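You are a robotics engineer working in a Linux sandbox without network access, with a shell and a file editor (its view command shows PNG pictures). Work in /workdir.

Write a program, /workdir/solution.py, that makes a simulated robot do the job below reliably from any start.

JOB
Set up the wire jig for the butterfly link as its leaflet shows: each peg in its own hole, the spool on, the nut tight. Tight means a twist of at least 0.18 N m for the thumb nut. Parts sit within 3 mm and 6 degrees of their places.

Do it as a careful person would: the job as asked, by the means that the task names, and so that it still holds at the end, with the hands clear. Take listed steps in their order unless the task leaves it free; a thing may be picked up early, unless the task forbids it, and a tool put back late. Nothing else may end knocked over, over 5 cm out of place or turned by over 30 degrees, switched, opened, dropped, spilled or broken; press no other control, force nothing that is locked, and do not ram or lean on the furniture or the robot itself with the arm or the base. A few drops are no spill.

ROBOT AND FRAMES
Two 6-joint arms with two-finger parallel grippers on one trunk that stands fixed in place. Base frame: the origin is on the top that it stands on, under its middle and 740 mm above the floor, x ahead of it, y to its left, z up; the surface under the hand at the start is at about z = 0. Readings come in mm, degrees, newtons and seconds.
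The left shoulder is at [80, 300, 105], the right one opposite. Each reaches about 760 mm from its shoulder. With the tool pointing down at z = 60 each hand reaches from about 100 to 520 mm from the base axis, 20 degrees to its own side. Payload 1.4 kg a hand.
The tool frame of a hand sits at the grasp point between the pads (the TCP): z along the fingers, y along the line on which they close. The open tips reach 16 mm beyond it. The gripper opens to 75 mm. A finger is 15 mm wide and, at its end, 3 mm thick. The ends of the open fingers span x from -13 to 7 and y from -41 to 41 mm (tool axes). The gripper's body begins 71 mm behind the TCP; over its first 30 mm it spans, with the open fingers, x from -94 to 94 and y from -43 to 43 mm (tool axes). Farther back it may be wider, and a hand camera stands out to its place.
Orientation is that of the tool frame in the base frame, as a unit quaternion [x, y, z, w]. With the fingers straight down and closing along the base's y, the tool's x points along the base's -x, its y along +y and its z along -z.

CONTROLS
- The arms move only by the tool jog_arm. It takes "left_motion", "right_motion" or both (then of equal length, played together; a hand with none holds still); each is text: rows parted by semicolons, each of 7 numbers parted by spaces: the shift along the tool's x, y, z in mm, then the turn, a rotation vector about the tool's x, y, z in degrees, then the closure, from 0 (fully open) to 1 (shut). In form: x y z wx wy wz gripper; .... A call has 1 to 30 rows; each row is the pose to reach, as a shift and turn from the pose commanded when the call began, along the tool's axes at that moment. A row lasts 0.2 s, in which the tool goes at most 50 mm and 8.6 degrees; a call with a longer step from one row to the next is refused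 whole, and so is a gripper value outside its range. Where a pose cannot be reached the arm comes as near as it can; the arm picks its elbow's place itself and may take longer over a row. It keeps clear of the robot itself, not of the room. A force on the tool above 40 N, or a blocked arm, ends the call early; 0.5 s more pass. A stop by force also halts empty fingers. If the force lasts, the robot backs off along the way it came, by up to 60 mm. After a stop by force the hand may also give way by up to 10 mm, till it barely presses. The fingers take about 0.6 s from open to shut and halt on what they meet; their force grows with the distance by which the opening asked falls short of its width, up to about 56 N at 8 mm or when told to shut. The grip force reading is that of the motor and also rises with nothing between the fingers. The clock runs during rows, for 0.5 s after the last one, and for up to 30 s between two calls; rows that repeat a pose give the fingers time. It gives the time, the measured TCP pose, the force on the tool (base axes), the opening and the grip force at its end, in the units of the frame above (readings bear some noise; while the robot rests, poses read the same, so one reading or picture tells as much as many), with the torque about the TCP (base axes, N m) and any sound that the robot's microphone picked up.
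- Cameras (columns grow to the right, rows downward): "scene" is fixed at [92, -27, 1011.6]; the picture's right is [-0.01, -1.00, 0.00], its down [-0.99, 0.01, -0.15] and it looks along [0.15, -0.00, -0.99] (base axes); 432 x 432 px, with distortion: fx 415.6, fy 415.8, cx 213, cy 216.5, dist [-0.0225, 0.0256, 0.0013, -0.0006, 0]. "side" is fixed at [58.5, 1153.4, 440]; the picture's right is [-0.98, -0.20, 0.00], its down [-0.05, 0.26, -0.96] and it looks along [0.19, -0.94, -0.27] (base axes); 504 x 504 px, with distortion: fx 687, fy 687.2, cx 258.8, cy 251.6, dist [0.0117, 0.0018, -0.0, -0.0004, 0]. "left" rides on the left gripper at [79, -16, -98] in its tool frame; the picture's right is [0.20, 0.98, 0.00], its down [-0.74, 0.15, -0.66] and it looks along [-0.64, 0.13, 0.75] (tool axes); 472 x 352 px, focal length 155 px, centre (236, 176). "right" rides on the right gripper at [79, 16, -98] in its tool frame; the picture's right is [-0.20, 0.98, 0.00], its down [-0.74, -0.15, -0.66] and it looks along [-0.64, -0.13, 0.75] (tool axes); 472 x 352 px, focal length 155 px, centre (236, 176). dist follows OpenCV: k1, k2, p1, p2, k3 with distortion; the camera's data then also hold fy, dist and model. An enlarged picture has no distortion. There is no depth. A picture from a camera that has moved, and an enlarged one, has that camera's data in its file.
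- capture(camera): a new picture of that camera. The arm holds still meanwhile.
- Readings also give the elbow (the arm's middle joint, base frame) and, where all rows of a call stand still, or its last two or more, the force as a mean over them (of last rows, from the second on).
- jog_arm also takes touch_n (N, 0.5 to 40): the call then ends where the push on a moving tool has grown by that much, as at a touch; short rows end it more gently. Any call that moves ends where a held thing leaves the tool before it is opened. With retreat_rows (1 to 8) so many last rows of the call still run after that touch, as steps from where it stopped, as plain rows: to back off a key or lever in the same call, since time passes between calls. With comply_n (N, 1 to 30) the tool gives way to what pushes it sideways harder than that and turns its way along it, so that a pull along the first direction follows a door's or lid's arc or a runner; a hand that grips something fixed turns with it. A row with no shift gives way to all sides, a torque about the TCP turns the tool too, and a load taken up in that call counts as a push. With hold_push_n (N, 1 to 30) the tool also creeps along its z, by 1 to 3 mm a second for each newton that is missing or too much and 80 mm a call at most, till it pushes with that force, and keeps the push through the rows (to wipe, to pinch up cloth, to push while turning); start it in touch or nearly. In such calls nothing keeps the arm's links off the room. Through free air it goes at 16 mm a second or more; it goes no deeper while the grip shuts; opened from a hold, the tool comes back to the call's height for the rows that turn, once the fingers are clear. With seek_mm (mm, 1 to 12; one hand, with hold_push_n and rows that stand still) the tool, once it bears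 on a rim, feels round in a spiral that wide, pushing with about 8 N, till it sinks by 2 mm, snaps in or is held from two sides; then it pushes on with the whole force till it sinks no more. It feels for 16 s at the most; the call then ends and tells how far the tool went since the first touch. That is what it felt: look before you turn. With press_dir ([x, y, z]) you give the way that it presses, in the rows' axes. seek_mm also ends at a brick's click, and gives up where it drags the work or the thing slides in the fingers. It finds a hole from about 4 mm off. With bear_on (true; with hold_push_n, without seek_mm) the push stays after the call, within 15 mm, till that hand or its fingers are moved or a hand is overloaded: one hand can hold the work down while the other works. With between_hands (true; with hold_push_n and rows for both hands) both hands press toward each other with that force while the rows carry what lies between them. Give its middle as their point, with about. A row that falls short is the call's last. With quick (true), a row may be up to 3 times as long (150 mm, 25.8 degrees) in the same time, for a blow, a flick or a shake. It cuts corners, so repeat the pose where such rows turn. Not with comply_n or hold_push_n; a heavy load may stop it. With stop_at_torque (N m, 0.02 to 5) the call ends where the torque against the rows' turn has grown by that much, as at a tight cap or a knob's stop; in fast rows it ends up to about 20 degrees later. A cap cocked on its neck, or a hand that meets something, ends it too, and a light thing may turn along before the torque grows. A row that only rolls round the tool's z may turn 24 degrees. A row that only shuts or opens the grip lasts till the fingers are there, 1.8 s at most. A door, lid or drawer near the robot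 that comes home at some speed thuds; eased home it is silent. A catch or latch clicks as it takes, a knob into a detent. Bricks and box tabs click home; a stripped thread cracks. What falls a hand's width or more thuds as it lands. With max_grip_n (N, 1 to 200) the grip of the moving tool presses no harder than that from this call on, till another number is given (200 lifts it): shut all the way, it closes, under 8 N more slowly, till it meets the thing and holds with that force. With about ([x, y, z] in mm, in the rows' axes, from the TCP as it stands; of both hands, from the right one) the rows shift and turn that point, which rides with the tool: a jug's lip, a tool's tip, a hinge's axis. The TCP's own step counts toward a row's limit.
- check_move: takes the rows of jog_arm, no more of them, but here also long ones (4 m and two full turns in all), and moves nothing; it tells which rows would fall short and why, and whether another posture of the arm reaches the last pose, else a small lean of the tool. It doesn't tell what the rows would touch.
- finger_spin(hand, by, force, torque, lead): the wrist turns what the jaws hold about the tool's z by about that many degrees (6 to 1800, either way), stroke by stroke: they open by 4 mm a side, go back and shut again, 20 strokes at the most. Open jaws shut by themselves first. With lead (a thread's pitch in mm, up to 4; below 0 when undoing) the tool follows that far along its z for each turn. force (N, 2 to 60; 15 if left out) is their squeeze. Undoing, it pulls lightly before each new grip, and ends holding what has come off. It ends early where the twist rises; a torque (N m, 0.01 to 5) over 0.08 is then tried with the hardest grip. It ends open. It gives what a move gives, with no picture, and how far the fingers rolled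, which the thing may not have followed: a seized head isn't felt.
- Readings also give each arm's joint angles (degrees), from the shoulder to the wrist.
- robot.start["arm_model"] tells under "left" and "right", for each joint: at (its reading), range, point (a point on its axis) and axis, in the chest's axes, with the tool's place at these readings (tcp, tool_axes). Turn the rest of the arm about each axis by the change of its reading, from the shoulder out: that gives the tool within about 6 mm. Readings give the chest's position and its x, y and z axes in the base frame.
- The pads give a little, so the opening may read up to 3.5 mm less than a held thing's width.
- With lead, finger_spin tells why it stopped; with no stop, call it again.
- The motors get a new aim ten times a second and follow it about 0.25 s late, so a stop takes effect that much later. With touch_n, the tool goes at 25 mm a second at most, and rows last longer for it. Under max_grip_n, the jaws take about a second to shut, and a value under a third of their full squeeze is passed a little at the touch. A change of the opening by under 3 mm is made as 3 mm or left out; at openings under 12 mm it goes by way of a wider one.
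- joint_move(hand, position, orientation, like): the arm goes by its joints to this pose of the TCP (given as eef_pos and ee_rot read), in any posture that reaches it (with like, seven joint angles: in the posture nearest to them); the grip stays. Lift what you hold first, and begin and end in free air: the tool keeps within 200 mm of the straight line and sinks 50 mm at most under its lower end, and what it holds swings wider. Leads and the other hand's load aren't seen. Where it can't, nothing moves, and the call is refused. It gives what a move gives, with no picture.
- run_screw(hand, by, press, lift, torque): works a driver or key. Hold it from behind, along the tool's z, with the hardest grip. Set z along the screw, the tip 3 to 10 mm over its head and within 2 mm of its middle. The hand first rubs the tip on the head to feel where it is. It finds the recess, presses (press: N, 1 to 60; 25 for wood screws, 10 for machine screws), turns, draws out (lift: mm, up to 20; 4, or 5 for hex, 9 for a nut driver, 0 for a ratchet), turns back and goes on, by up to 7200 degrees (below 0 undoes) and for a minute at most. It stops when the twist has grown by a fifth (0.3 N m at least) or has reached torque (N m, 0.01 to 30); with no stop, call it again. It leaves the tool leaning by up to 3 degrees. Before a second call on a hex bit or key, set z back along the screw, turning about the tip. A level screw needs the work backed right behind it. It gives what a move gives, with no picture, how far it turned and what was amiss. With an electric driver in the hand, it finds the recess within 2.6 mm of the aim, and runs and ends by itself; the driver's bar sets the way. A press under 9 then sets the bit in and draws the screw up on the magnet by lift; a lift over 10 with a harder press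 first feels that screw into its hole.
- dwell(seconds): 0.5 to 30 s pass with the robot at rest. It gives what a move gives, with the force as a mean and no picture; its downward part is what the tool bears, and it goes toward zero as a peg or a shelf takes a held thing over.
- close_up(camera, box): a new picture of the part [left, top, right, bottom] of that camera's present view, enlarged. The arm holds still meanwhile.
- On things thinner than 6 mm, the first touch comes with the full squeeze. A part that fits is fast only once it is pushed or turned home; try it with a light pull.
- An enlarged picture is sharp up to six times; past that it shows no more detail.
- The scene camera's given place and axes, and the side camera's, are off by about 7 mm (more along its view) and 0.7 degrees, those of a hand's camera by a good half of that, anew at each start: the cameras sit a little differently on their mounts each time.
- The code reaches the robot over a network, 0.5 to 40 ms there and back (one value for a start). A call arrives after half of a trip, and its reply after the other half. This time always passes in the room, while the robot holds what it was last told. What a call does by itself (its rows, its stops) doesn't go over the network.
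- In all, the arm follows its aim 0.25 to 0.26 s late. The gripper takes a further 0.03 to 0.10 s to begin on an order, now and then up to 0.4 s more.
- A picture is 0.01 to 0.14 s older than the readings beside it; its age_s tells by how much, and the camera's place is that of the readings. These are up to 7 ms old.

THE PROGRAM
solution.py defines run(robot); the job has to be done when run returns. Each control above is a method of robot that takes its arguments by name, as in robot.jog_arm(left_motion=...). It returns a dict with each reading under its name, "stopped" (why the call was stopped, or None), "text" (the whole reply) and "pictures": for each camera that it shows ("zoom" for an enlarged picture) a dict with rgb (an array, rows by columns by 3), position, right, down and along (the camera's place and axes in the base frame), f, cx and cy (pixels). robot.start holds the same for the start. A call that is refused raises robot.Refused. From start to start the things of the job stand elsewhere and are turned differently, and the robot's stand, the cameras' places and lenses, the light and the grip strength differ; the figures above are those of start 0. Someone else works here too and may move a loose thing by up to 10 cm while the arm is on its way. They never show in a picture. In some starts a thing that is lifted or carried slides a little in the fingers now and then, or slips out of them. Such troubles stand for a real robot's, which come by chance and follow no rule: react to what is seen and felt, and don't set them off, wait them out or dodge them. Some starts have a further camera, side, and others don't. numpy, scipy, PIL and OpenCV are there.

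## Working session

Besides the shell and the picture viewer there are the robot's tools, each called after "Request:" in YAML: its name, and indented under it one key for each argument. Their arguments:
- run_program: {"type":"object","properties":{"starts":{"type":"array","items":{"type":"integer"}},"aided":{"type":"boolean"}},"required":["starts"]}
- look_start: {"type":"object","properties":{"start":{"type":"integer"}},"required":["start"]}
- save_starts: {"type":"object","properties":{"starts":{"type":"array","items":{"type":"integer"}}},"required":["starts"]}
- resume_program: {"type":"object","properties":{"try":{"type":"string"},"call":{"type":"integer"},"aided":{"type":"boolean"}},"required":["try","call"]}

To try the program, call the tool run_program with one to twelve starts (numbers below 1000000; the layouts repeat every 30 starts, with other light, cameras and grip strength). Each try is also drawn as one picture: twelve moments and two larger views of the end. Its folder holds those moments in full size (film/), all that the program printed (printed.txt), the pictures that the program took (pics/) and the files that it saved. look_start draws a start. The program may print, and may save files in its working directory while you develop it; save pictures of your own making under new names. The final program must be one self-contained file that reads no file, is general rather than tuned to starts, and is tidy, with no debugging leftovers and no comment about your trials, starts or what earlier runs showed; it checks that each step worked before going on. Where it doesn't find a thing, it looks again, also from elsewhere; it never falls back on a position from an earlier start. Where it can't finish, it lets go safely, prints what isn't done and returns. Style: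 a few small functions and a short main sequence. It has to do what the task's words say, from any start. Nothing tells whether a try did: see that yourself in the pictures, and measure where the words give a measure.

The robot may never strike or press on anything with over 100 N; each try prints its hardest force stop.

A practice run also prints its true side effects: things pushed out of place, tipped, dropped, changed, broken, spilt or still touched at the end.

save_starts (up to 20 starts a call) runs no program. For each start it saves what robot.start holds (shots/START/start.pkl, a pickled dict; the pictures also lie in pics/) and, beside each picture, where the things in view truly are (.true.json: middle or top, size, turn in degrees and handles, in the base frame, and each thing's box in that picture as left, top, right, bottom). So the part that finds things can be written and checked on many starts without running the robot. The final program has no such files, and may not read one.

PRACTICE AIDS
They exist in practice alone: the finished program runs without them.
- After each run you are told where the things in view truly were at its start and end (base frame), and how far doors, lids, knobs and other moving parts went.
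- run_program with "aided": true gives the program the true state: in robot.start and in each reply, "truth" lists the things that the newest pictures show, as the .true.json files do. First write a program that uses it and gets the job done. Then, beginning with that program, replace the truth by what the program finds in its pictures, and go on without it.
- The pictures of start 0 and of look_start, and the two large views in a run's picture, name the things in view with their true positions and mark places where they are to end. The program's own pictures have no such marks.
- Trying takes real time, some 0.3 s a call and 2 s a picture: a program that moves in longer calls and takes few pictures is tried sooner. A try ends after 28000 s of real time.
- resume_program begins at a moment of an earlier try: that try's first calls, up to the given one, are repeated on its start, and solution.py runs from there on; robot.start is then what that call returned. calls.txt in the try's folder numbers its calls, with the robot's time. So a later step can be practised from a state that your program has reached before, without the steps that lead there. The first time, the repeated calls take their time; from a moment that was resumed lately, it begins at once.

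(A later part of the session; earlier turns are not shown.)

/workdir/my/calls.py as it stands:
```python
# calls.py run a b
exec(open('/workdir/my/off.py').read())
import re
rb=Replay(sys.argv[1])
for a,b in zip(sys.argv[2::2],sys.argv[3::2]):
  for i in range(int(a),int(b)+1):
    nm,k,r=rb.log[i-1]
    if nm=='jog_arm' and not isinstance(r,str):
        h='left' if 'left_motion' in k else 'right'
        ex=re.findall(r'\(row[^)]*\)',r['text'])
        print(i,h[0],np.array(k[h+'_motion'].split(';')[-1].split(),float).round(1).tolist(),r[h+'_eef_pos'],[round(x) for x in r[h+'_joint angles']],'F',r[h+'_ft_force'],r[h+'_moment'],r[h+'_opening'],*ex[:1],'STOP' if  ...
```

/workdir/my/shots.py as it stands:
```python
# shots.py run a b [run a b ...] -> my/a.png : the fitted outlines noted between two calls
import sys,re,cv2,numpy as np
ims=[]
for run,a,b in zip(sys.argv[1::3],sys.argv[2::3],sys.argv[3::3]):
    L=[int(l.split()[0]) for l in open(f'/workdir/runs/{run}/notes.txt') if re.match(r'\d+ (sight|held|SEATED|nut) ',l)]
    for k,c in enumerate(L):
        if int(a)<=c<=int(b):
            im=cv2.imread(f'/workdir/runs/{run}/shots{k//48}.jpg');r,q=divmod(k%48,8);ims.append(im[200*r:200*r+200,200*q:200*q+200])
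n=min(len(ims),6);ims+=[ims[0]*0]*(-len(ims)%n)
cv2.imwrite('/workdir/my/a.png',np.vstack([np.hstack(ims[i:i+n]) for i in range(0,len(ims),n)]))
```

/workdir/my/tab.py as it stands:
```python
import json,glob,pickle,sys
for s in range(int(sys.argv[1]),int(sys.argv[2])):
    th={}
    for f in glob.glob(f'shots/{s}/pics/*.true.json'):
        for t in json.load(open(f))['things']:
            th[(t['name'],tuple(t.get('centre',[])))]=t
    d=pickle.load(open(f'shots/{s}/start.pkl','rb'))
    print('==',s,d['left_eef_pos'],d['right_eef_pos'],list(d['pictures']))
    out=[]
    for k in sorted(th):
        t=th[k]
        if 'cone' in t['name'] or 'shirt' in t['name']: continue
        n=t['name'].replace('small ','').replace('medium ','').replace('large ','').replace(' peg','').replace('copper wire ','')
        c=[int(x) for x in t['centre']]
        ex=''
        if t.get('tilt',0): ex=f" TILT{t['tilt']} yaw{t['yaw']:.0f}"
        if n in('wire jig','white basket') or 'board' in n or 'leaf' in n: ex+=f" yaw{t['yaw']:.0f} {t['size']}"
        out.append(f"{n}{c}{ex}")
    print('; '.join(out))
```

```bash
cd /workdir && python3 my/shots.py 025_start77 205 224 025_start77 263 290 025_start69 583 592 025_start46 379 390;  python3 my/calls.py 025_start46 384 400 | cut -c1-190; python3 my/calls.py 025_start77 290 292 345 351| cut -c1-220; python3 my/tab.py 0 20 | grep -oE "[a-z]+\[[^]]*\] TILT[0-9]+" | sed -E 's/\[.*\] TILT/ /' | sort -k1,1 -k2,2n | tr '\n' ';'
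```

```text
384 l [-0.1, 2.3, -0.3, 0.0, 0.0, 0.0, 0.7] [227.8, -317.8, 73.3] [78, 44, 0, 80, 4, 89, -104] F [0.3, 3.0, 1.2] [0.04, -0.02, -0.01] 18.9 
385 l [-0.1, -1.1, 0.1, 0.0, 0.0, 0.0, 0.7] [228.3, -317.3, 72.9] [78, 44, 0, 80, 3, 89, -104] F [-0.3, -0.2, 0.7] [0.03, 0.01, -0.01] 18.9 
387 l [-2.3, -0.7, -0.5, 0.0, 0.0, 0.0, 0.7] [227.4, -316.8, 71.1] [78, 44, 0, 80, 3, 89, -104] F [0.1, -0.4, 0.9] [0.01, 0.03, -0.01] 18.9 
388 l [-1.4, 0.4, -1.0, 0.0, 0.0, 0.0, 0.7] [227.4, -316.8, 71.1] [78, 44, 0, 80, 3, 89, -104] F [0.1, -0.1, 0.8] [-0.01, -0.01, -0.02] 18.9 
389 l [-1.4, 0.4, -1.0, 0.0, 0.0, 0.0, 0.7] [227.4, -316.8, 71.1] [78, 44, 0, 80, 3, 89, -104] F [0.1, -0.6, 0.6] [0.04, -0.04, -0.02] 18.9 
390 l [-1.4, 0.4, -1.0, 0.0, 0.0, 0.0, 0.7] [227.4, -316.8, 71.1] [78, 44, 0, 80, 3, 89, -104] F [0.5, -0.1, 0.3] [0.04, -0.01, 0.01] 18.9 
391 l [-1.4, 0.4, -1.0, 0.0, 0.0, 0.0, 0.7] [227.4, -316.8, 71.1] [78, 44, 0, 80, 3, 89, -104] F [1.4, -0.2, 0.6] [0.04, 0.01, -0.01] 18.9 
392 l [-1.4, 0.4, -1.0, 0.0, 0.0, 0.0, 0.7] [227.4, -316.8, 71.1] [78, 44, 0, 80, 3, 89, -104] F [-0.4, -0.8, 0.6] [0.06, 0.01, -0.03] 18.9 
393 l [-8.4, -1.5, 18.6, -0.2, 0.1, 0.0, 0.7] [227.4, -316.8, 71.1] [78, 44, 0, 80, 3, 89, -104] F [0.9, -0.5, 0.8] [0.04, -0.01, -0.02] 18.9 (row 1: the arm would meet the other arm; short 
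394 l [-8.4, -1.5, 18.6, -0.2, 0.1, 0.0, 0.7] [227.4, -316.8, 71.1] [78, 44, 0, 80, 3, 89, -104] F [0.8, -0.1, 1.0] [0.05, 0.01, -0.03] 18.9 (row 1: the arm would meet the other arm; short b
395 l [-8.4, -1.5, 18.6, -0.2, 0.1, 0.0, 0.7] [227.4, -316.8, 71.1] [78, 44, 0, 80, 3, 89, -104] F [0.0, -0.1, 1.3] [0.02, 0.0, 0.01] 18.9 (row 1: the arm would meet the other arm; short by 
396 l [-8.4, -1.5, 18.6, -0.2, 0.1, 0.0, 0.7] [227.4, -316.8, 71.1] [78, 44, 0, 80, 3, 89, -104] F [0.8, -1.6, 0.7] [0.01, 0.0, -0.02] 18.9 (row 1: the arm would meet the other arm; short by
397 l [-8.4, -1.5, 18.6, -0.2, 0.1, 0.0, 0.7] [227.4, -316.8, 71.1] [78, 44, 0, 80, 3, 89, -104] F [0.5, -1.6, 0.2] [0.03, 0.02, 0.0] 18.9 (row 1: the arm would meet the other arm; short by 
398 l [-8.4, -1.5, 18.6, -0.2, 0.1, 0.0, 0.7] [227.4, -316.8, 71.1] [78, 44, 0, 80, 3, 89, -104] F [0.6, -1.0, 0.4] [0.04, -0.01, 0.0] 18.9 (row 1: the arm would meet the other arm; short by
399 l [0.0, 0.0, 0.0, 0.0, 0.0, 0.0, 0.7] [227.6, -316.6, 71.1] [78, 44, 0, 80, 3, 89, -104] F [0.2, -0.9, 0.1] [0.05, 0.03, -0.02] 24.8 
400 l [6.4, 24.7, -24.0, 0.0, 0.0, 0.0, 0.7] [227.9, -314.2, 103.0] [78, 41, 0, 78, 8, 89, -104] F [0.4, 0.6, -1.1] [-0.04, -0.05, 0.03] 24.8 
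290 l [-9.0, 3.1, -28.4, 0.0, 0.0, 0.0, 1.0] [268.1, -122.5, 77.6] [65, 35, 0, 70, 54, 94, 1] F [0.0, 0.5, -0.9] [-0.03, -0.02, 0.01] 12.5 
291 l [159.4, 175.2, -109.5, 9.5, 18.2, -111.8, 1.0] [279.8, 88.7, 211.8] [40, -9, 0, 95, 64, 91, 30] F [0.0, -0.1, 1.2] [0.04, 0.01, 0.01] 0.0 STOP
292 l [149.8, 291.5, -155.8, -40.8, -8.3, -55.2, 1.0] [152.0, 428.0, 215.9] [-54, -35, 0, 108, 79, 91, 2] F [0.4, 0.1, 0.0] [0.0, 0.01, 0.04] 0.0 
345 l [-0.7, -0.4, -0.2, 0.0, 0.0, 0.0, 0.7] [1.9, 74.0, 57.1] [106, -43, 0, 156, 22, 101, 36] F [0.8, 0.1, 0.4] [0.03, -0.01, 0.0] 22.1 
346 l [13.9, -0.6, 16.4, 0.0, 0.2, -1.0, 0.7] [-1.1, 73.3, 52.1] [107, -42, 0, 157, 20, 102, 38] F [0.6, -0.3, 1.5] [0.04, -0.01, -0.03] 22.1 (row 2: the arm would meet the robot's body; short by 8.0 mm and 0.0 degrees) 
347 l [9.8, 0.8, 12.4, 0.4, -0.1, -0.8, 0.7] [-1.1, 73.1, 52.2] [107, -42, 0, 157, 20, 102, 38] F [0.7, 0.4, 1.2] [0.03, 0.0, -0.04] 22.1 (row 1: the arm would meet the robot's body; short by 7.0 mm and 0.0 degrees) 
348 l [10.0, 1.0, 12.3, 0.2, 0.0, -0.7, 0.7] [-1.1, 73.1, 52.2] [107, -42, 0, 157, 20, 102, 38] F [0.0, 0.2, 0.6] [0.04, 0.03, -0.02] 22.1 (row 1: the arm would meet the robot's body; short by 8.0 mm and 0.0 degrees) 
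349 l [10.0, 1.0, 12.3, 0.2, 0.0, -0.7, 0.7] [-1.1, 73.1, 52.2] [107, -42, 0, 157, 20, 102, 38] F [0.4, -0.2, 1.4] [0.04, 0.03, -0.04] 22.1 (row 1: the arm would meet the robot's body; short by 8.0 mm and 0.0 degrees) 
350 l [10.0, 1.0, 12.3, 0.2, 0.0, -0.7, 0.7] [-1.1, 73.1, 52.2] [107, -42, 0, 157, 20, 102, 38] F [-0.1, -0.1, 0.3] [0.07, 0.0, -0.06] 22.1 (row 1: the arm would meet the robot's body; short by 9.0 mm and 0.0 degrees) 
351 l [10.0, 1.0, 12.3, 0.2, 0.0, -0.7, 0.7] [-1.1, 73.1, 52.2] [107, -42, 0, 157, 20, 102, 38] F [0.7, 0.8, 1.4] [0.03, -0.04, -0.03] 22.1 (row 1: the arm would meet the robot's body; short by 8.0 mm and 0.0 degrees) 
blue 66;blue 66;blue 90;blue 90;blue 90;blue 91;collar 21;collar 21;collar 32;collar 41;collar 44;nut 24;nut 47;nut 53;nut 56;nut 59;nut 180;red 90;red 90;red 90;red 90;red 180;yellow 180;
```

View /workdir/my/a.png

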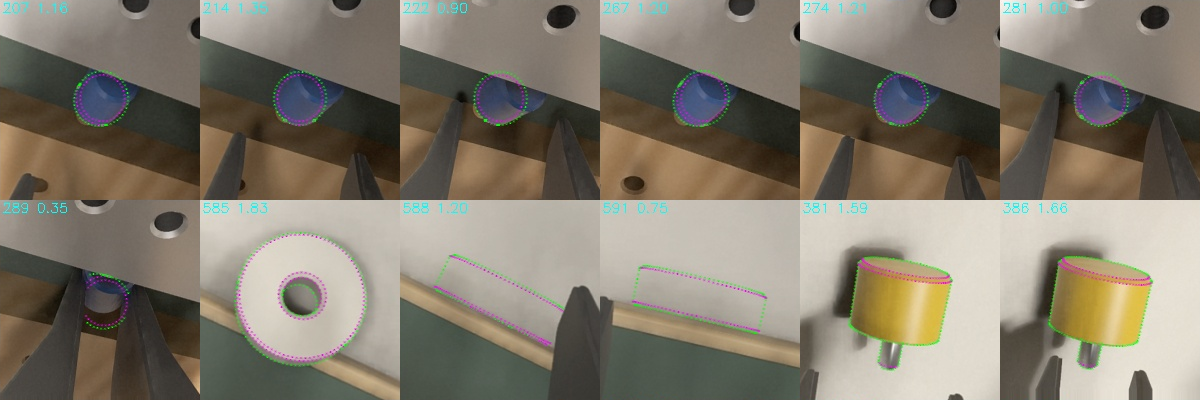

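```bash
cd /workdir && cp -r src my/src_v6 && wc -l src/*.py && cat src/s4_plan.py
```

```text
   86 src/s0_head.py
  129 src/s1_geom.py
  199 src/s2_view.py
  194 src/s2b_parts.py
   54 src/s2c_survey.py
  214 src/s3_arm.py
  114 src/s4_plan.py
  150 src/s5_cell.py
  280 src/s6_grasp.py
  372 src/s7_act.py
 1792 total
# ---------------------------------------------------------------- keeping clear of things

def room_distance(cell, points, ignore=()):
    """Distance from each point to the table, the furniture, the robot's stands and the parts."""
    x, y, z = points.T
    leaflet = np.maximum.reduce([(LEAFLET_FOOT - y) * np.cos(LEAFLET_LEAN) + z * np.sin(LEAFLET_LEAN),
                                 LEAFLET_SPAN[0] - x, x - LEAFLET_SPAN[1], z - 270])
    in_base = apply(inv(cell.base), points)
    found = [z, leaflet, cylinder_distance(points - STUD * [1, 1, 0], 4, 0, STUD_TOP),
             cylinder_distance(in_base, 56, 0, 45), cylinder_distance(in_base, 40, 0, 90),
             cylinder_distance(in_base + np.outer(z, [.35, 0, 0]), 35, 0, 1000)]
    found += [box_distance(points, box) for box in (BOARD, PLATE, RACK, BASKET)]
    for arm in cell.arms:
        at_stand = in_base - (arm.points[0] + arm.stand_error) * [1, 1, 0]
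        found += [box_distance(at_stand, STAND_PLATE), cylinder_distance(at_stand, 40, 0, 60), cylinder_distance(at_stand, 55, 60, 140)]
    around = np.array([points.min(0), points.max(0)])
    found += [part.distance(points) for part in cell.parts if part not in ignore and norm(part.centre - part.centre.clip(*around)) < 90]
    return np.min(found, axis=0)


def loaded_hand(arm):
    """The hand's spheres as it is now, with one for what it holds."""
    hand = hand_spheres(arm.opening, arm.side)
    if arm.held is None:
        return hand
    shape = arm.held.shape
    return np.vstack([hand, [*arm.held.centre, np.hypot(shape.radius, shape.half)],
                      [*apply(arm.held.pose, [0, 0, -shape.half - shape.stem]), shape.stem_radius]])


def self_room(arm, joints, hand):
    """How well the hand keeps from where the robot, wary of its own upper arm and feet, would stop it."""
    tool, points, _ = arm.chain(joints)
    limbs = [(points[1], points[2], 34), (points[1], points[1] - UP, 40)]
    limbs += [(*(other.points[0] + [[0, -82, -32], [0, 82, -32]]), 36) for other in arm.cell.arms]
    return 2 * min((segment_distance(apply(tool, hand[:, :3]), a, b) - radius - hand[:, 3]).min() for a, b, radius in limbs) - 7


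def clearance(arm, joints, hand, ignore=()):
    """How far the arm keeps from the room, the trunk and itself."""
    centres, radii = arm.spheres(joints, hand)
    trunk = cylinder_distance(apply(inv(arm.cell.base), centres), 45, 0, 300)
    return min((np.minimum(room_distance(arm.cell, centres, ignore), trunk) - radii).min(), self_room(arm, joints, hand))


def gap_between(first, second):
    """The least gap between two sets of spheres."""
    (a, radii_a), (b, radii_b) = first, second
    squares = (a * a).sum(1)[:, None] + (b * b).sum(1) - 2 * a @ b.T
    return (np.sqrt(np.maximum(squares, 0)) - radii_a[:, None] - radii_b).min()


def joint_line(arm, start, goal):
    """Joint readings from start to goal, in steps that fit a row."""
    poses = [arm.chain(joints)[0] for joints in np.linspace(start, goal, 9)]
    steps = np.array([unscrew(inv(a) @ b) for a, b in zip(poses, poses[1:])])
    count = int(np.ceil(8 * max(norm(steps[:, :3], axis=1).max() / 36, norm(steps[:, 3:], axis=1).max() / 7, .01)))
    return list(np.linspace(start, goal, count + 1)[1:])


def raised(arm, joints, height):
    """A posture with the tool so much higher, leaning outward if it has to."""
    pose = arm.forward(joints)
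    outward = unit((pose[:3, 3] - arm.foot) * [1, 1, 0])
    for lean in (0, 12, 25):
        goal = screw(np.r_[pose[:3, 3] + height * (UP - .3 * outward), np.cross(outward, UP) * lean]) @ frame(pose[:3, :3])
        found = arm.solve(goal, joints)
        if found is not None:
            return found
    return joints


def travel(arm, goal):
    """Go to a posture by the shortest of some ways that keep clear of everything."""
    start, hand, other = arm.joints, loaded_hand(arm), arm.cell.other(arm)
    other_spheres = other.spheres(other.joints, loaded_hand(other))

    def room(joints):
        return min(clearance(arm, joints, hand), gap_between(arm.spheres(joints, hand), other_spheres))

    def ways():
        yield [start, goal]
        for height in (30, 60, 100):
            first, last = raised(arm, start, height), raised(arm, goal, height)
            yield [start, first, last, goal]
            yield [start, first, np.r_[(first[0] + last[0]) / 2, -15, 100, 65, 90, (first[5] + last[5]) / 2], last, goal]
            yield [start, first, *[np.r_[joints[0], arm.parked[1:5], joints[5]] for joints in (first, last)], last, goal]

    ends, best = (room(start), room(goal)), (-np.inf, None)
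    for stops in ways():
        path = [joints for a, b in zip(stops, stops[1:]) for joints in joint_line(arm, a, b)]
        checks = np.vstack([np.linspace(a, b, 3)[1:] for a, b in zip([start] + path, path)])
        wanted = np.minimum.reduce([np.full(len(checks), 22.), ends[0] - 2 + 2. * np.arange(len(checks)),
                                    ends[1] - 2 + 2. * np.arange(len(checks))[::-1]])
        spare = min(room(joints) - least for joints, least in zip(checks, wanted))
        best = max(best, (spare, path), key=lambda way: way[0])
        if spare >= 0:
            break
    if best[0] < -14:
        raise Trouble(f"no clear way for the {arm.name} arm")
    arm.follow(best[1])


def park(arm):
    """Fold the arm over its stand, out of the scene camera's way."""
    if np.abs(arm.joints - arm.parked).max() > 5:
        travel(arm, arm.parked)


def heading_from(arm, position):
    away = position - arm.foot
    return np.degrees(np.arctan2(away[1], away[0]))
```

```bash
cd /workdir && cat src/s6_grasp.py
```

```text
# ---------------------------------------------------------------- choosing how to hold a part

@dataclass
class Stance:
    """A way for an arm to have a part between its fingers."""
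    cost: float
    arm: Arm = None
    hold: np.ndarray = None
    pose: np.ndarray = None
    opening: float = OPEN
    way: np.ndarray = None
    ready: np.ndarray = None


def cheapest(stances):
    return min(stances, key=lambda stance: stance.cost, default=Stance(np.inf))


def body_hold(kind, pitch):
    """The part in the tool frame, held by its body with the fingers pitched against its axis."""
    return Part(kind, shift(PADS) @ turn("y", pitch - 180))


def stem_hold(kind, pitch):
    """The part in the tool frame, held by its stem: from the side at a pitch of -90, from below at -180."""
    shape = SHAPES[kind]
    past_corner = [np.interp(pitch, [-180, -135, -90], [-6, 0, 3.5]), 0, shape.half + .22 * shape.stem]
    return Part(kind, shift([7, 0, TIP]) @ turn("y", pitch - 180) @ shift(past_corner))


def face_hold(kind, lean):
    """A disc in the tool frame, held near its rim by its faces: squarely at a lean of 90 either way."""
    shape = SHAPES[kind]
    bite = min(8, shape.radius - shape.stem_radius - .5)
    return Part(kind, shift([PADS[0], 0, TIP - bite / 2]) @ turn("x", lean) @ shift([0, np.sign(lean) * (shape.radius - bite / 2), 0]))


def by_faces(hold):
    return abs(hold.axis[1]) > .7


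def by_stem(hold):
    return (hold.centre - PADS) @ hold.axis > hold.shape.half + 2


def within_reach(hold):
    """The points of the part's surface that do not lie beyond the fingertips."""
    points = apply(hold.pose, hold.shape.surface())
    return points[points[:, 2] < max(TIP, points[:, 2].min() + 4)] if by_faces(hold) else points


def width(hold):
    return 2 * hold.shape.stem_radius if by_stem(hold) else np.ptp(within_reach(hold)[:, 1])


def looseness(hold):
    """A cost for fingers that touch the part near their edges, or not opposite each other."""
    points = within_reach(hold)
    touched = [points[across > across.max() - .3] for across in (points[:, 1], -points[:, 1])]
    first, second = (np.linspace(patch, patch.mean(0), 3).reshape(-1, 3) for patch in touched)
    bites = [np.minimum.reduce([TIP - z, 7 - x, x - finger_back(z)]) for x, _, z in (first.T, second.T)]
    askew = norm(unit(first[:, None] - second)[..., ::2], axis=2)
    return (np.exp(2.5 - np.minimum.outer(*bites)) + (askew / .25) ** 4).min()


def strain(arm, *postures):
    """A cost for postures near a joint's end, with the elbow stretched or folded, or with the wrist rolled."""
    return sum(.12 * max(0, 14 - arm.slack(joints)) + max(0, .05 * (58 - joints[2]), .25 * (joints[2] - 144)) + .003 * abs(joints[5])
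               for joints in postures)


def crowding(arm, part, pose, opening):
    """A cost for how near the hand, with its fingers about the part, comes to other things."""
    hand = hand_spheres(opening, arm.side)
    gaps = room_distance(arm.cell, apply(pose, hand[:, :3]), [part]) - hand[:, 3]
    return .15 * np.exp(-gaps / 2.5).sum() + np.exp(2.7 - gaps.min())


def way_up(pose):
    """The steepest way up between the fingers."""
    return unit(UP - pose[:3, 1] * pose[2, 1])


def eased(arm, part, hold, pose):
    """The cost of having the fingers about the part, with the opening and the slight shift that suit the room best."""
    options, fixed = [], by_stem(hold) or hold is arm.held
    offsets = [(0, 0)] if fixed else [(0, 0), (2, 0), (4, 0), (2, 3.5 * np.sign(pose[2, 0]))]
    for play, (rise, aside) in itertools.product([8] if by_stem(hold) and part.shape.bore else [13, 8], offsets):
        moved, opening = shift(rise * way_up(pose) + aside * pose[:3, 0]) @ pose, width(hold) + play
        cost = crowding(arm, part, moved, opening) + .1 * (rise ** 2 + aside ** 2 + 13 - play)
        if cost < 30 and not fixed:
            cost += looseness(Part(part.kind, inv(moved) @ part.pose))
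        options.append((cost, moved, opening))
        if not .5 < cost < 1e5:
            break
    return min(options, key=lambda option: option[0])


def hand_view(arm, pose):
    """The view that the hand's camera would have at that pose."""
    return View(arm.cell.robot.start["pictures"][arm.name], pose @ arm.lens, arm)


def holes_in_sight(arm, pose, seat):
    """How many of the jig's holes show past the fingers, the pegs and the part, as that comes down to its seat."""
    above = shift((entry_height(seat) + 7) * UP)
    view = hand_view(arm, above @ pose)
    view.opening = 2 * seat.shape.radius
    sights = HOLES + (view.eye - HOLES) * np.linspace(0, .6, 20)[:, None, None]
    screens = [Part(seat.kind, above @ seat.pose)] + [part for part in arm.cell.parts if part.fitted]
    return (view.shows(HOLES) & np.all([part.distance(sights) > 3 for part in screens], axis=(0, 1))).sum()


def blindness(arm, pose, part):
    """A cost for what the camera would miss of the part and, at a seat, of the jig's holes."""
    points, steps = apply(part.pose, part.shape.surface()[::7]), np.arange(0, 90, 5)[:, None]
    sights = points + unit(apply(pose, arm.lens[:3, 3]) - points) * steps[..., None]
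    inside = room_distance(arm.cell, sights.reshape(-1, 3), [part]).reshape(len(steps), -1) < np.minimum(.3 * steps, 4 * (not part.fitted))
    hidden = (inside.any(0) & ~inside[0]).mean()
    return 12 * hidden + .5 * max(0, 18 - holes_in_sight(arm, pose, part)) if part.fitted else 30 * hidden


def elbow_room(arm, joints, hand, part):
    """How far the arm keeps from the room and from the other arm, when that is parked."""
    other = arm.cell.other(arm)
    return min(clearance(arm, joints, hand, [part]), gap_between(arm.spheres(joints, hand), other.spheres(other.parked, hand[:0])) - 25)


def stance_at(arm, part, cost, pose, opening, back=40., limit=30.):
    """The stance with the tool at that pose, coming from above. The arm's troubles add to its cost."""
    hand, way = hand_spheres(opening, arm.side), way_up(pose)
    joints = arm.solve(pose) if cost < limit else None
    ready = None if joints is None else arm.solve(shift(back * way) @ pose, joints)
    if ready is None:
        return Stance(np.inf)
    room = min(elbow_room(arm, ready, hand, part) - 3, elbow_room(arm, joints, hand[hand[:, 2] < -70], part), self_room(arm, joints, hand))
    if np.exp(1 - room / 3) > limit:
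        return Stance(np.inf)
    failed = sum(norm(unscrew(inv(pose) @ other)) < 35 for other in arm.cell.failures)
    cost += strain(arm, joints, ready) + blindness(arm, pose, part) + np.exp(1 - room / 3) + 4 * abs(pose[2, 1]) + 3 * failed ** 2
    return Stance(cost, arm, Part(part.kind, inv(pose) @ part.pose), pose, opening, way, ready)


def best_stance(arm, part, hold, back=40.):
    """The best way for the arm to hold the part so."""
    poses = [part.pose @ turn("z", angle) @ inv(hold.pose) for angle in range(0, 360, 15)]
    return cheapest(stance_at(arm, part, *eased(arm, part, hold, pose), back) for pose in poses if pose[2, 2] < -.6)


def any_stance(arm, part):
    """The best way to lift a part out of a tight place, however askew it then lies in the fingers."""
    def grip(heading, lean_x, lean_y, aside, depth):
        pose = screw([*part.centre, lean_x, lean_y, 0]) @ tool_pose(0 * UP, heading) @ shift([aside, 0, depth] - PADS)
        across = apply(inv(pose) @ part.pose, part.shape.surface())[:, 1]
        pose, opening = pose @ shift([0, (across.min() + across.max()) / 2, 0]), np.round(np.ptp(across)) + 9
        hold = Part(part.kind, inv(pose) @ part.pose)
        return crowding(arm, part, pose, opening) + looseness(hold) + 5 * hold.axis[1] ** 2, pose, opening

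    def badness(values):
        option = grip(*values)
        return min(stance_at(arm, part, *option, limit=1e5).cost, 1e6 + option[0])

    ranges = [[(first, first + 90), (-40, 40), (-40, 40), (-5, 5), (-5, 8)] for first in range(0, 360, 90)]
    found = [differential_evolution(badness, bounds, popsize=8, maxiter=30, tol=0, polish=False, seed=0).x for bounds in ranges]
    return cheapest(stance_at(arm, part, *grip(*values)) for values in found)


def entry_height(seat):
    """How far above its seat a part begins to enter the hole or to pass over the stud."""
    shape = seat.shape
    return STUD_TOP - seat.centre[2] + shape.half + shape.stem if shape.bore else shape.stem


def seat_stance(arm, seat, hold):
    return best_stance(arm, seat, hold, entry_height(seat) + (14 if seat.shape.bore else 28))


def body_pitches(kind):
    return [0] if kind == "nut" else [0, 10, -10, 20, -20, 30, -30, 40]


def best_hold(arm, seat):
    """The cost of fitting a part with this arm if it may hold it as it likes, and that hold."""
    holds = [(.06 * abs(pitch), body_hold(seat.kind, pitch)) for pitch in body_pitches(seat.kind)[:6]]
    return min(((cost + seat_stance(arm, seat, hold).cost, hold) for cost, hold in holds), key=lambda option: option[0])


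def holds_for(part):
    """Holds that lead on, the best first: (cost, hold, whether the part can go straight to its seat)."""
    kind, pitches = part.kind, body_pitches(None)
    holds = [(.06 * abs(pitch), body_hold(kind, pitch), True) for pitch in body_pitches(kind)]
    if part.shape.stem and part.tilt > (130 if part.shape.bore else 75):
        holds += [(8 + (.3 if part.shape.bore else .05) * abs(pitch + part.tilt), stem_hold(kind, pitch), False) for pitch in range(-90, -181 - 30 * (kind != "nut"), -15)]
    if part.shape.bore or part.tilt > 20:
        middles = {0 if part.tilt < 110 else 180: 16, 90: 22, -90: 22} if part.shape.bore else {90: 16, -90: 16}
        holds += [(cost + .06 * abs(pitch), body_hold(kind, middle + pitch), False) for middle, cost in middles.items() for pitch in pitches]
    if kind in ("collar", "nut") and 25 < part.tilt < 155:
        holds += [(23 + .1 * abs(lean), face_hold(kind, side + lean), False) for side in (90, -90) for lean in (0, 12, -12)]
    return sorted(holds, key=lambda hold: hold[0])


def plan_grasp(cell, parts, seat):
    """The part that is easiest to bring to the seat, and the stance in which to take it."""
    best, onward = (np.inf, None, None), {}
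    options = [(*hold, part) for part in parts for hold in holds_for(part)]
    for (cost, hold, direct, part), arm in itertools.product(sorted(options, key=lambda option: option[0]), cell.arms):
        key = arm, by_stem(hold) or hold.pose.tobytes()
        if cost < best[0] and key not in onward and (direct or by_stem(hold)):
            onward[key] = seat_stance(arm, seat, hold).cost if direct else min(best_hold(cell.other(arm), seat)[0], 6)
        cost += onward.get(key, np.inf) if direct or by_stem(hold) else 0
        if cost < best[0]:
            stance = best_stance(arm, part, hold)
            best = min(best, (cost + stance.cost, part, stance), key=lambda option: option[0])
    for part, arm in itertools.product(parts, cell.arms):
        if best[0] > 37:
            stance = any_stance(arm, part)
            best = min(best, (33 + stance.cost, part, stance), key=lambda option: option[0])
    if best[1] is None:
        cell.attempt = parts[0].pose
        raise Trouble(f"no way to take the {seat.kind}")
    note('plan', seat.kind, best[1].centre, round(best[1].tilt), best[2].arm.name, 'cost', best[0], best[2].cost, 'hold', best[2].hold.centre, best[2].hold.axis, 'open', best[2].opening, best[2].ready)  #dbg
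    return best[1:]


def plan_rest(arm):
    """A free place on the board to lay the held part: how it is put there, how it comes to rest, and the stance."""
    cell, kind, around = arm.cell, arm.held.kind, directions(30, 90)[-12:]
    places = np.array([[x, y, BOARD[1, 2]] for x in range(-215, 240, 15) for y in range(-55, 160, 15)], float)
    free = [place for place in places if room_distance(cell, place + 6 * UP + np.vstack([r * around for r in (0, 12, 24, 38)])).min() > 5]
    free = sorted(free, key=lambda place: norm(place) + abs(norm(place - arm.foot) - 330))[:40:4]
    for tilt in (0, 15, 30, 180, 165, 150, 45, 135) if arm.held.shape.bore else (90, 0, 180, 60, 120):
        options, rest_tilt = [], 180 * (tilt > 90) if arm.held.shape.bore or tilt % 180 == 0 else 90
        next_hold = stem_hold(kind, -rest_tilt) if rest_tilt and arm.held.shape.stem else body_hold(kind, rest_tilt)
        for place, heading in itertools.product(free, range(0, 360 if tilt % 180 else 1, 30)):
            put, rest = (resting(kind, (turn("z", heading) @ turn("y", angle))[:3, 2], place + 100 * UP, -UP) for angle in (tilt, rest_tilt))
            stance = best_stance(arm, put, arm.held, 30)
            if stance.cost < 15:
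                again = cheapest(best_stance(other, rest, next_hold) for other in cell.arms)
                options.append((stance.cost + again.cost, put, rest, stance))
                if options[-1][0] < 4 + .3 * len(options):
                    break
        if options:
            return min(options, key=lambda option: option[0])[1:]
    raise Trouble(f"nowhere to lay the {kind}")


def plan_meeting(giver, seat):
    """Postures in which the other arm can take, by its body, the part that the giver holds by its stem."""
    cell, taker = giver.cell, giver.cell.other(giver)
    hold = best_hold(taker, seat)[1]
    hold.pose = shift([0, 0, 1.5 * (hold.shape.bore > 0)]) @ hold.pose
    opening, best = width(hold) + 14, (Stance(np.inf), None, None)

    def postures(arm, held, place, hand):
        for angle in range(0, 360, 20):
            pose = place @ turn("z", angle) @ inv(held.pose)
            joints = arm.solve(pose, margin=8.) if pose[2, 2] < .35 else None
            ready = None if joints is None else arm.solve(pose @ shift([0, 0, -45]), joints)
            if ready is not None and min(clearance(arm, posture, hand) for posture in (joints, ready)) > 20:
                centres, radii = arm.spheres(joints, hand[hand[:, 2] < -20])
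                yield pose, joints, ready, (centres, radii)

    for (x, z), dip, swing in itertools.product(((290, 130), (240, 170), (330, 200)), (45, 25, 65, 5), (0, 25, -25)):
        centre = apply(cell.base, [x, 0, z])
        place = tool_pose(centre, heading_from(taker, centre) + swing * taker.side - 20 * taker.side, 90 - dip) @ turn("y", 180)
        gives = list(postures(giver, giver.held, place, hand_spheres(giver.opening, giver.side)))
        takes = postures(taker, hold, place, hand_spheres(opening + 25, taker.side)) if gives else []
        for (_, given, _, giver_spheres), (pose, joints, ready, spheres) in itertools.product(gives, takes):
            gap = gap_between(giver_spheres, spheres)
            cost = strain(giver, given) + strain(taker, joints, ready) + 5 * np.exp(-gap / 12)
            if gap > 8 and cost < best[0].cost:
                best = Stance(cost, taker, hold, pose, opening, -pose[:3, 2], ready), given, gap
        if best[0].cost < 1.2:
            break
    if best[1] is None:
        raise Trouble("the hands cannot meet")
    note('meeting', best[0].cost, best[2], best[0].pose[:3, 3], best[0].way, best[0].ready, best[1])  #dbg
    return best[:2]
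```

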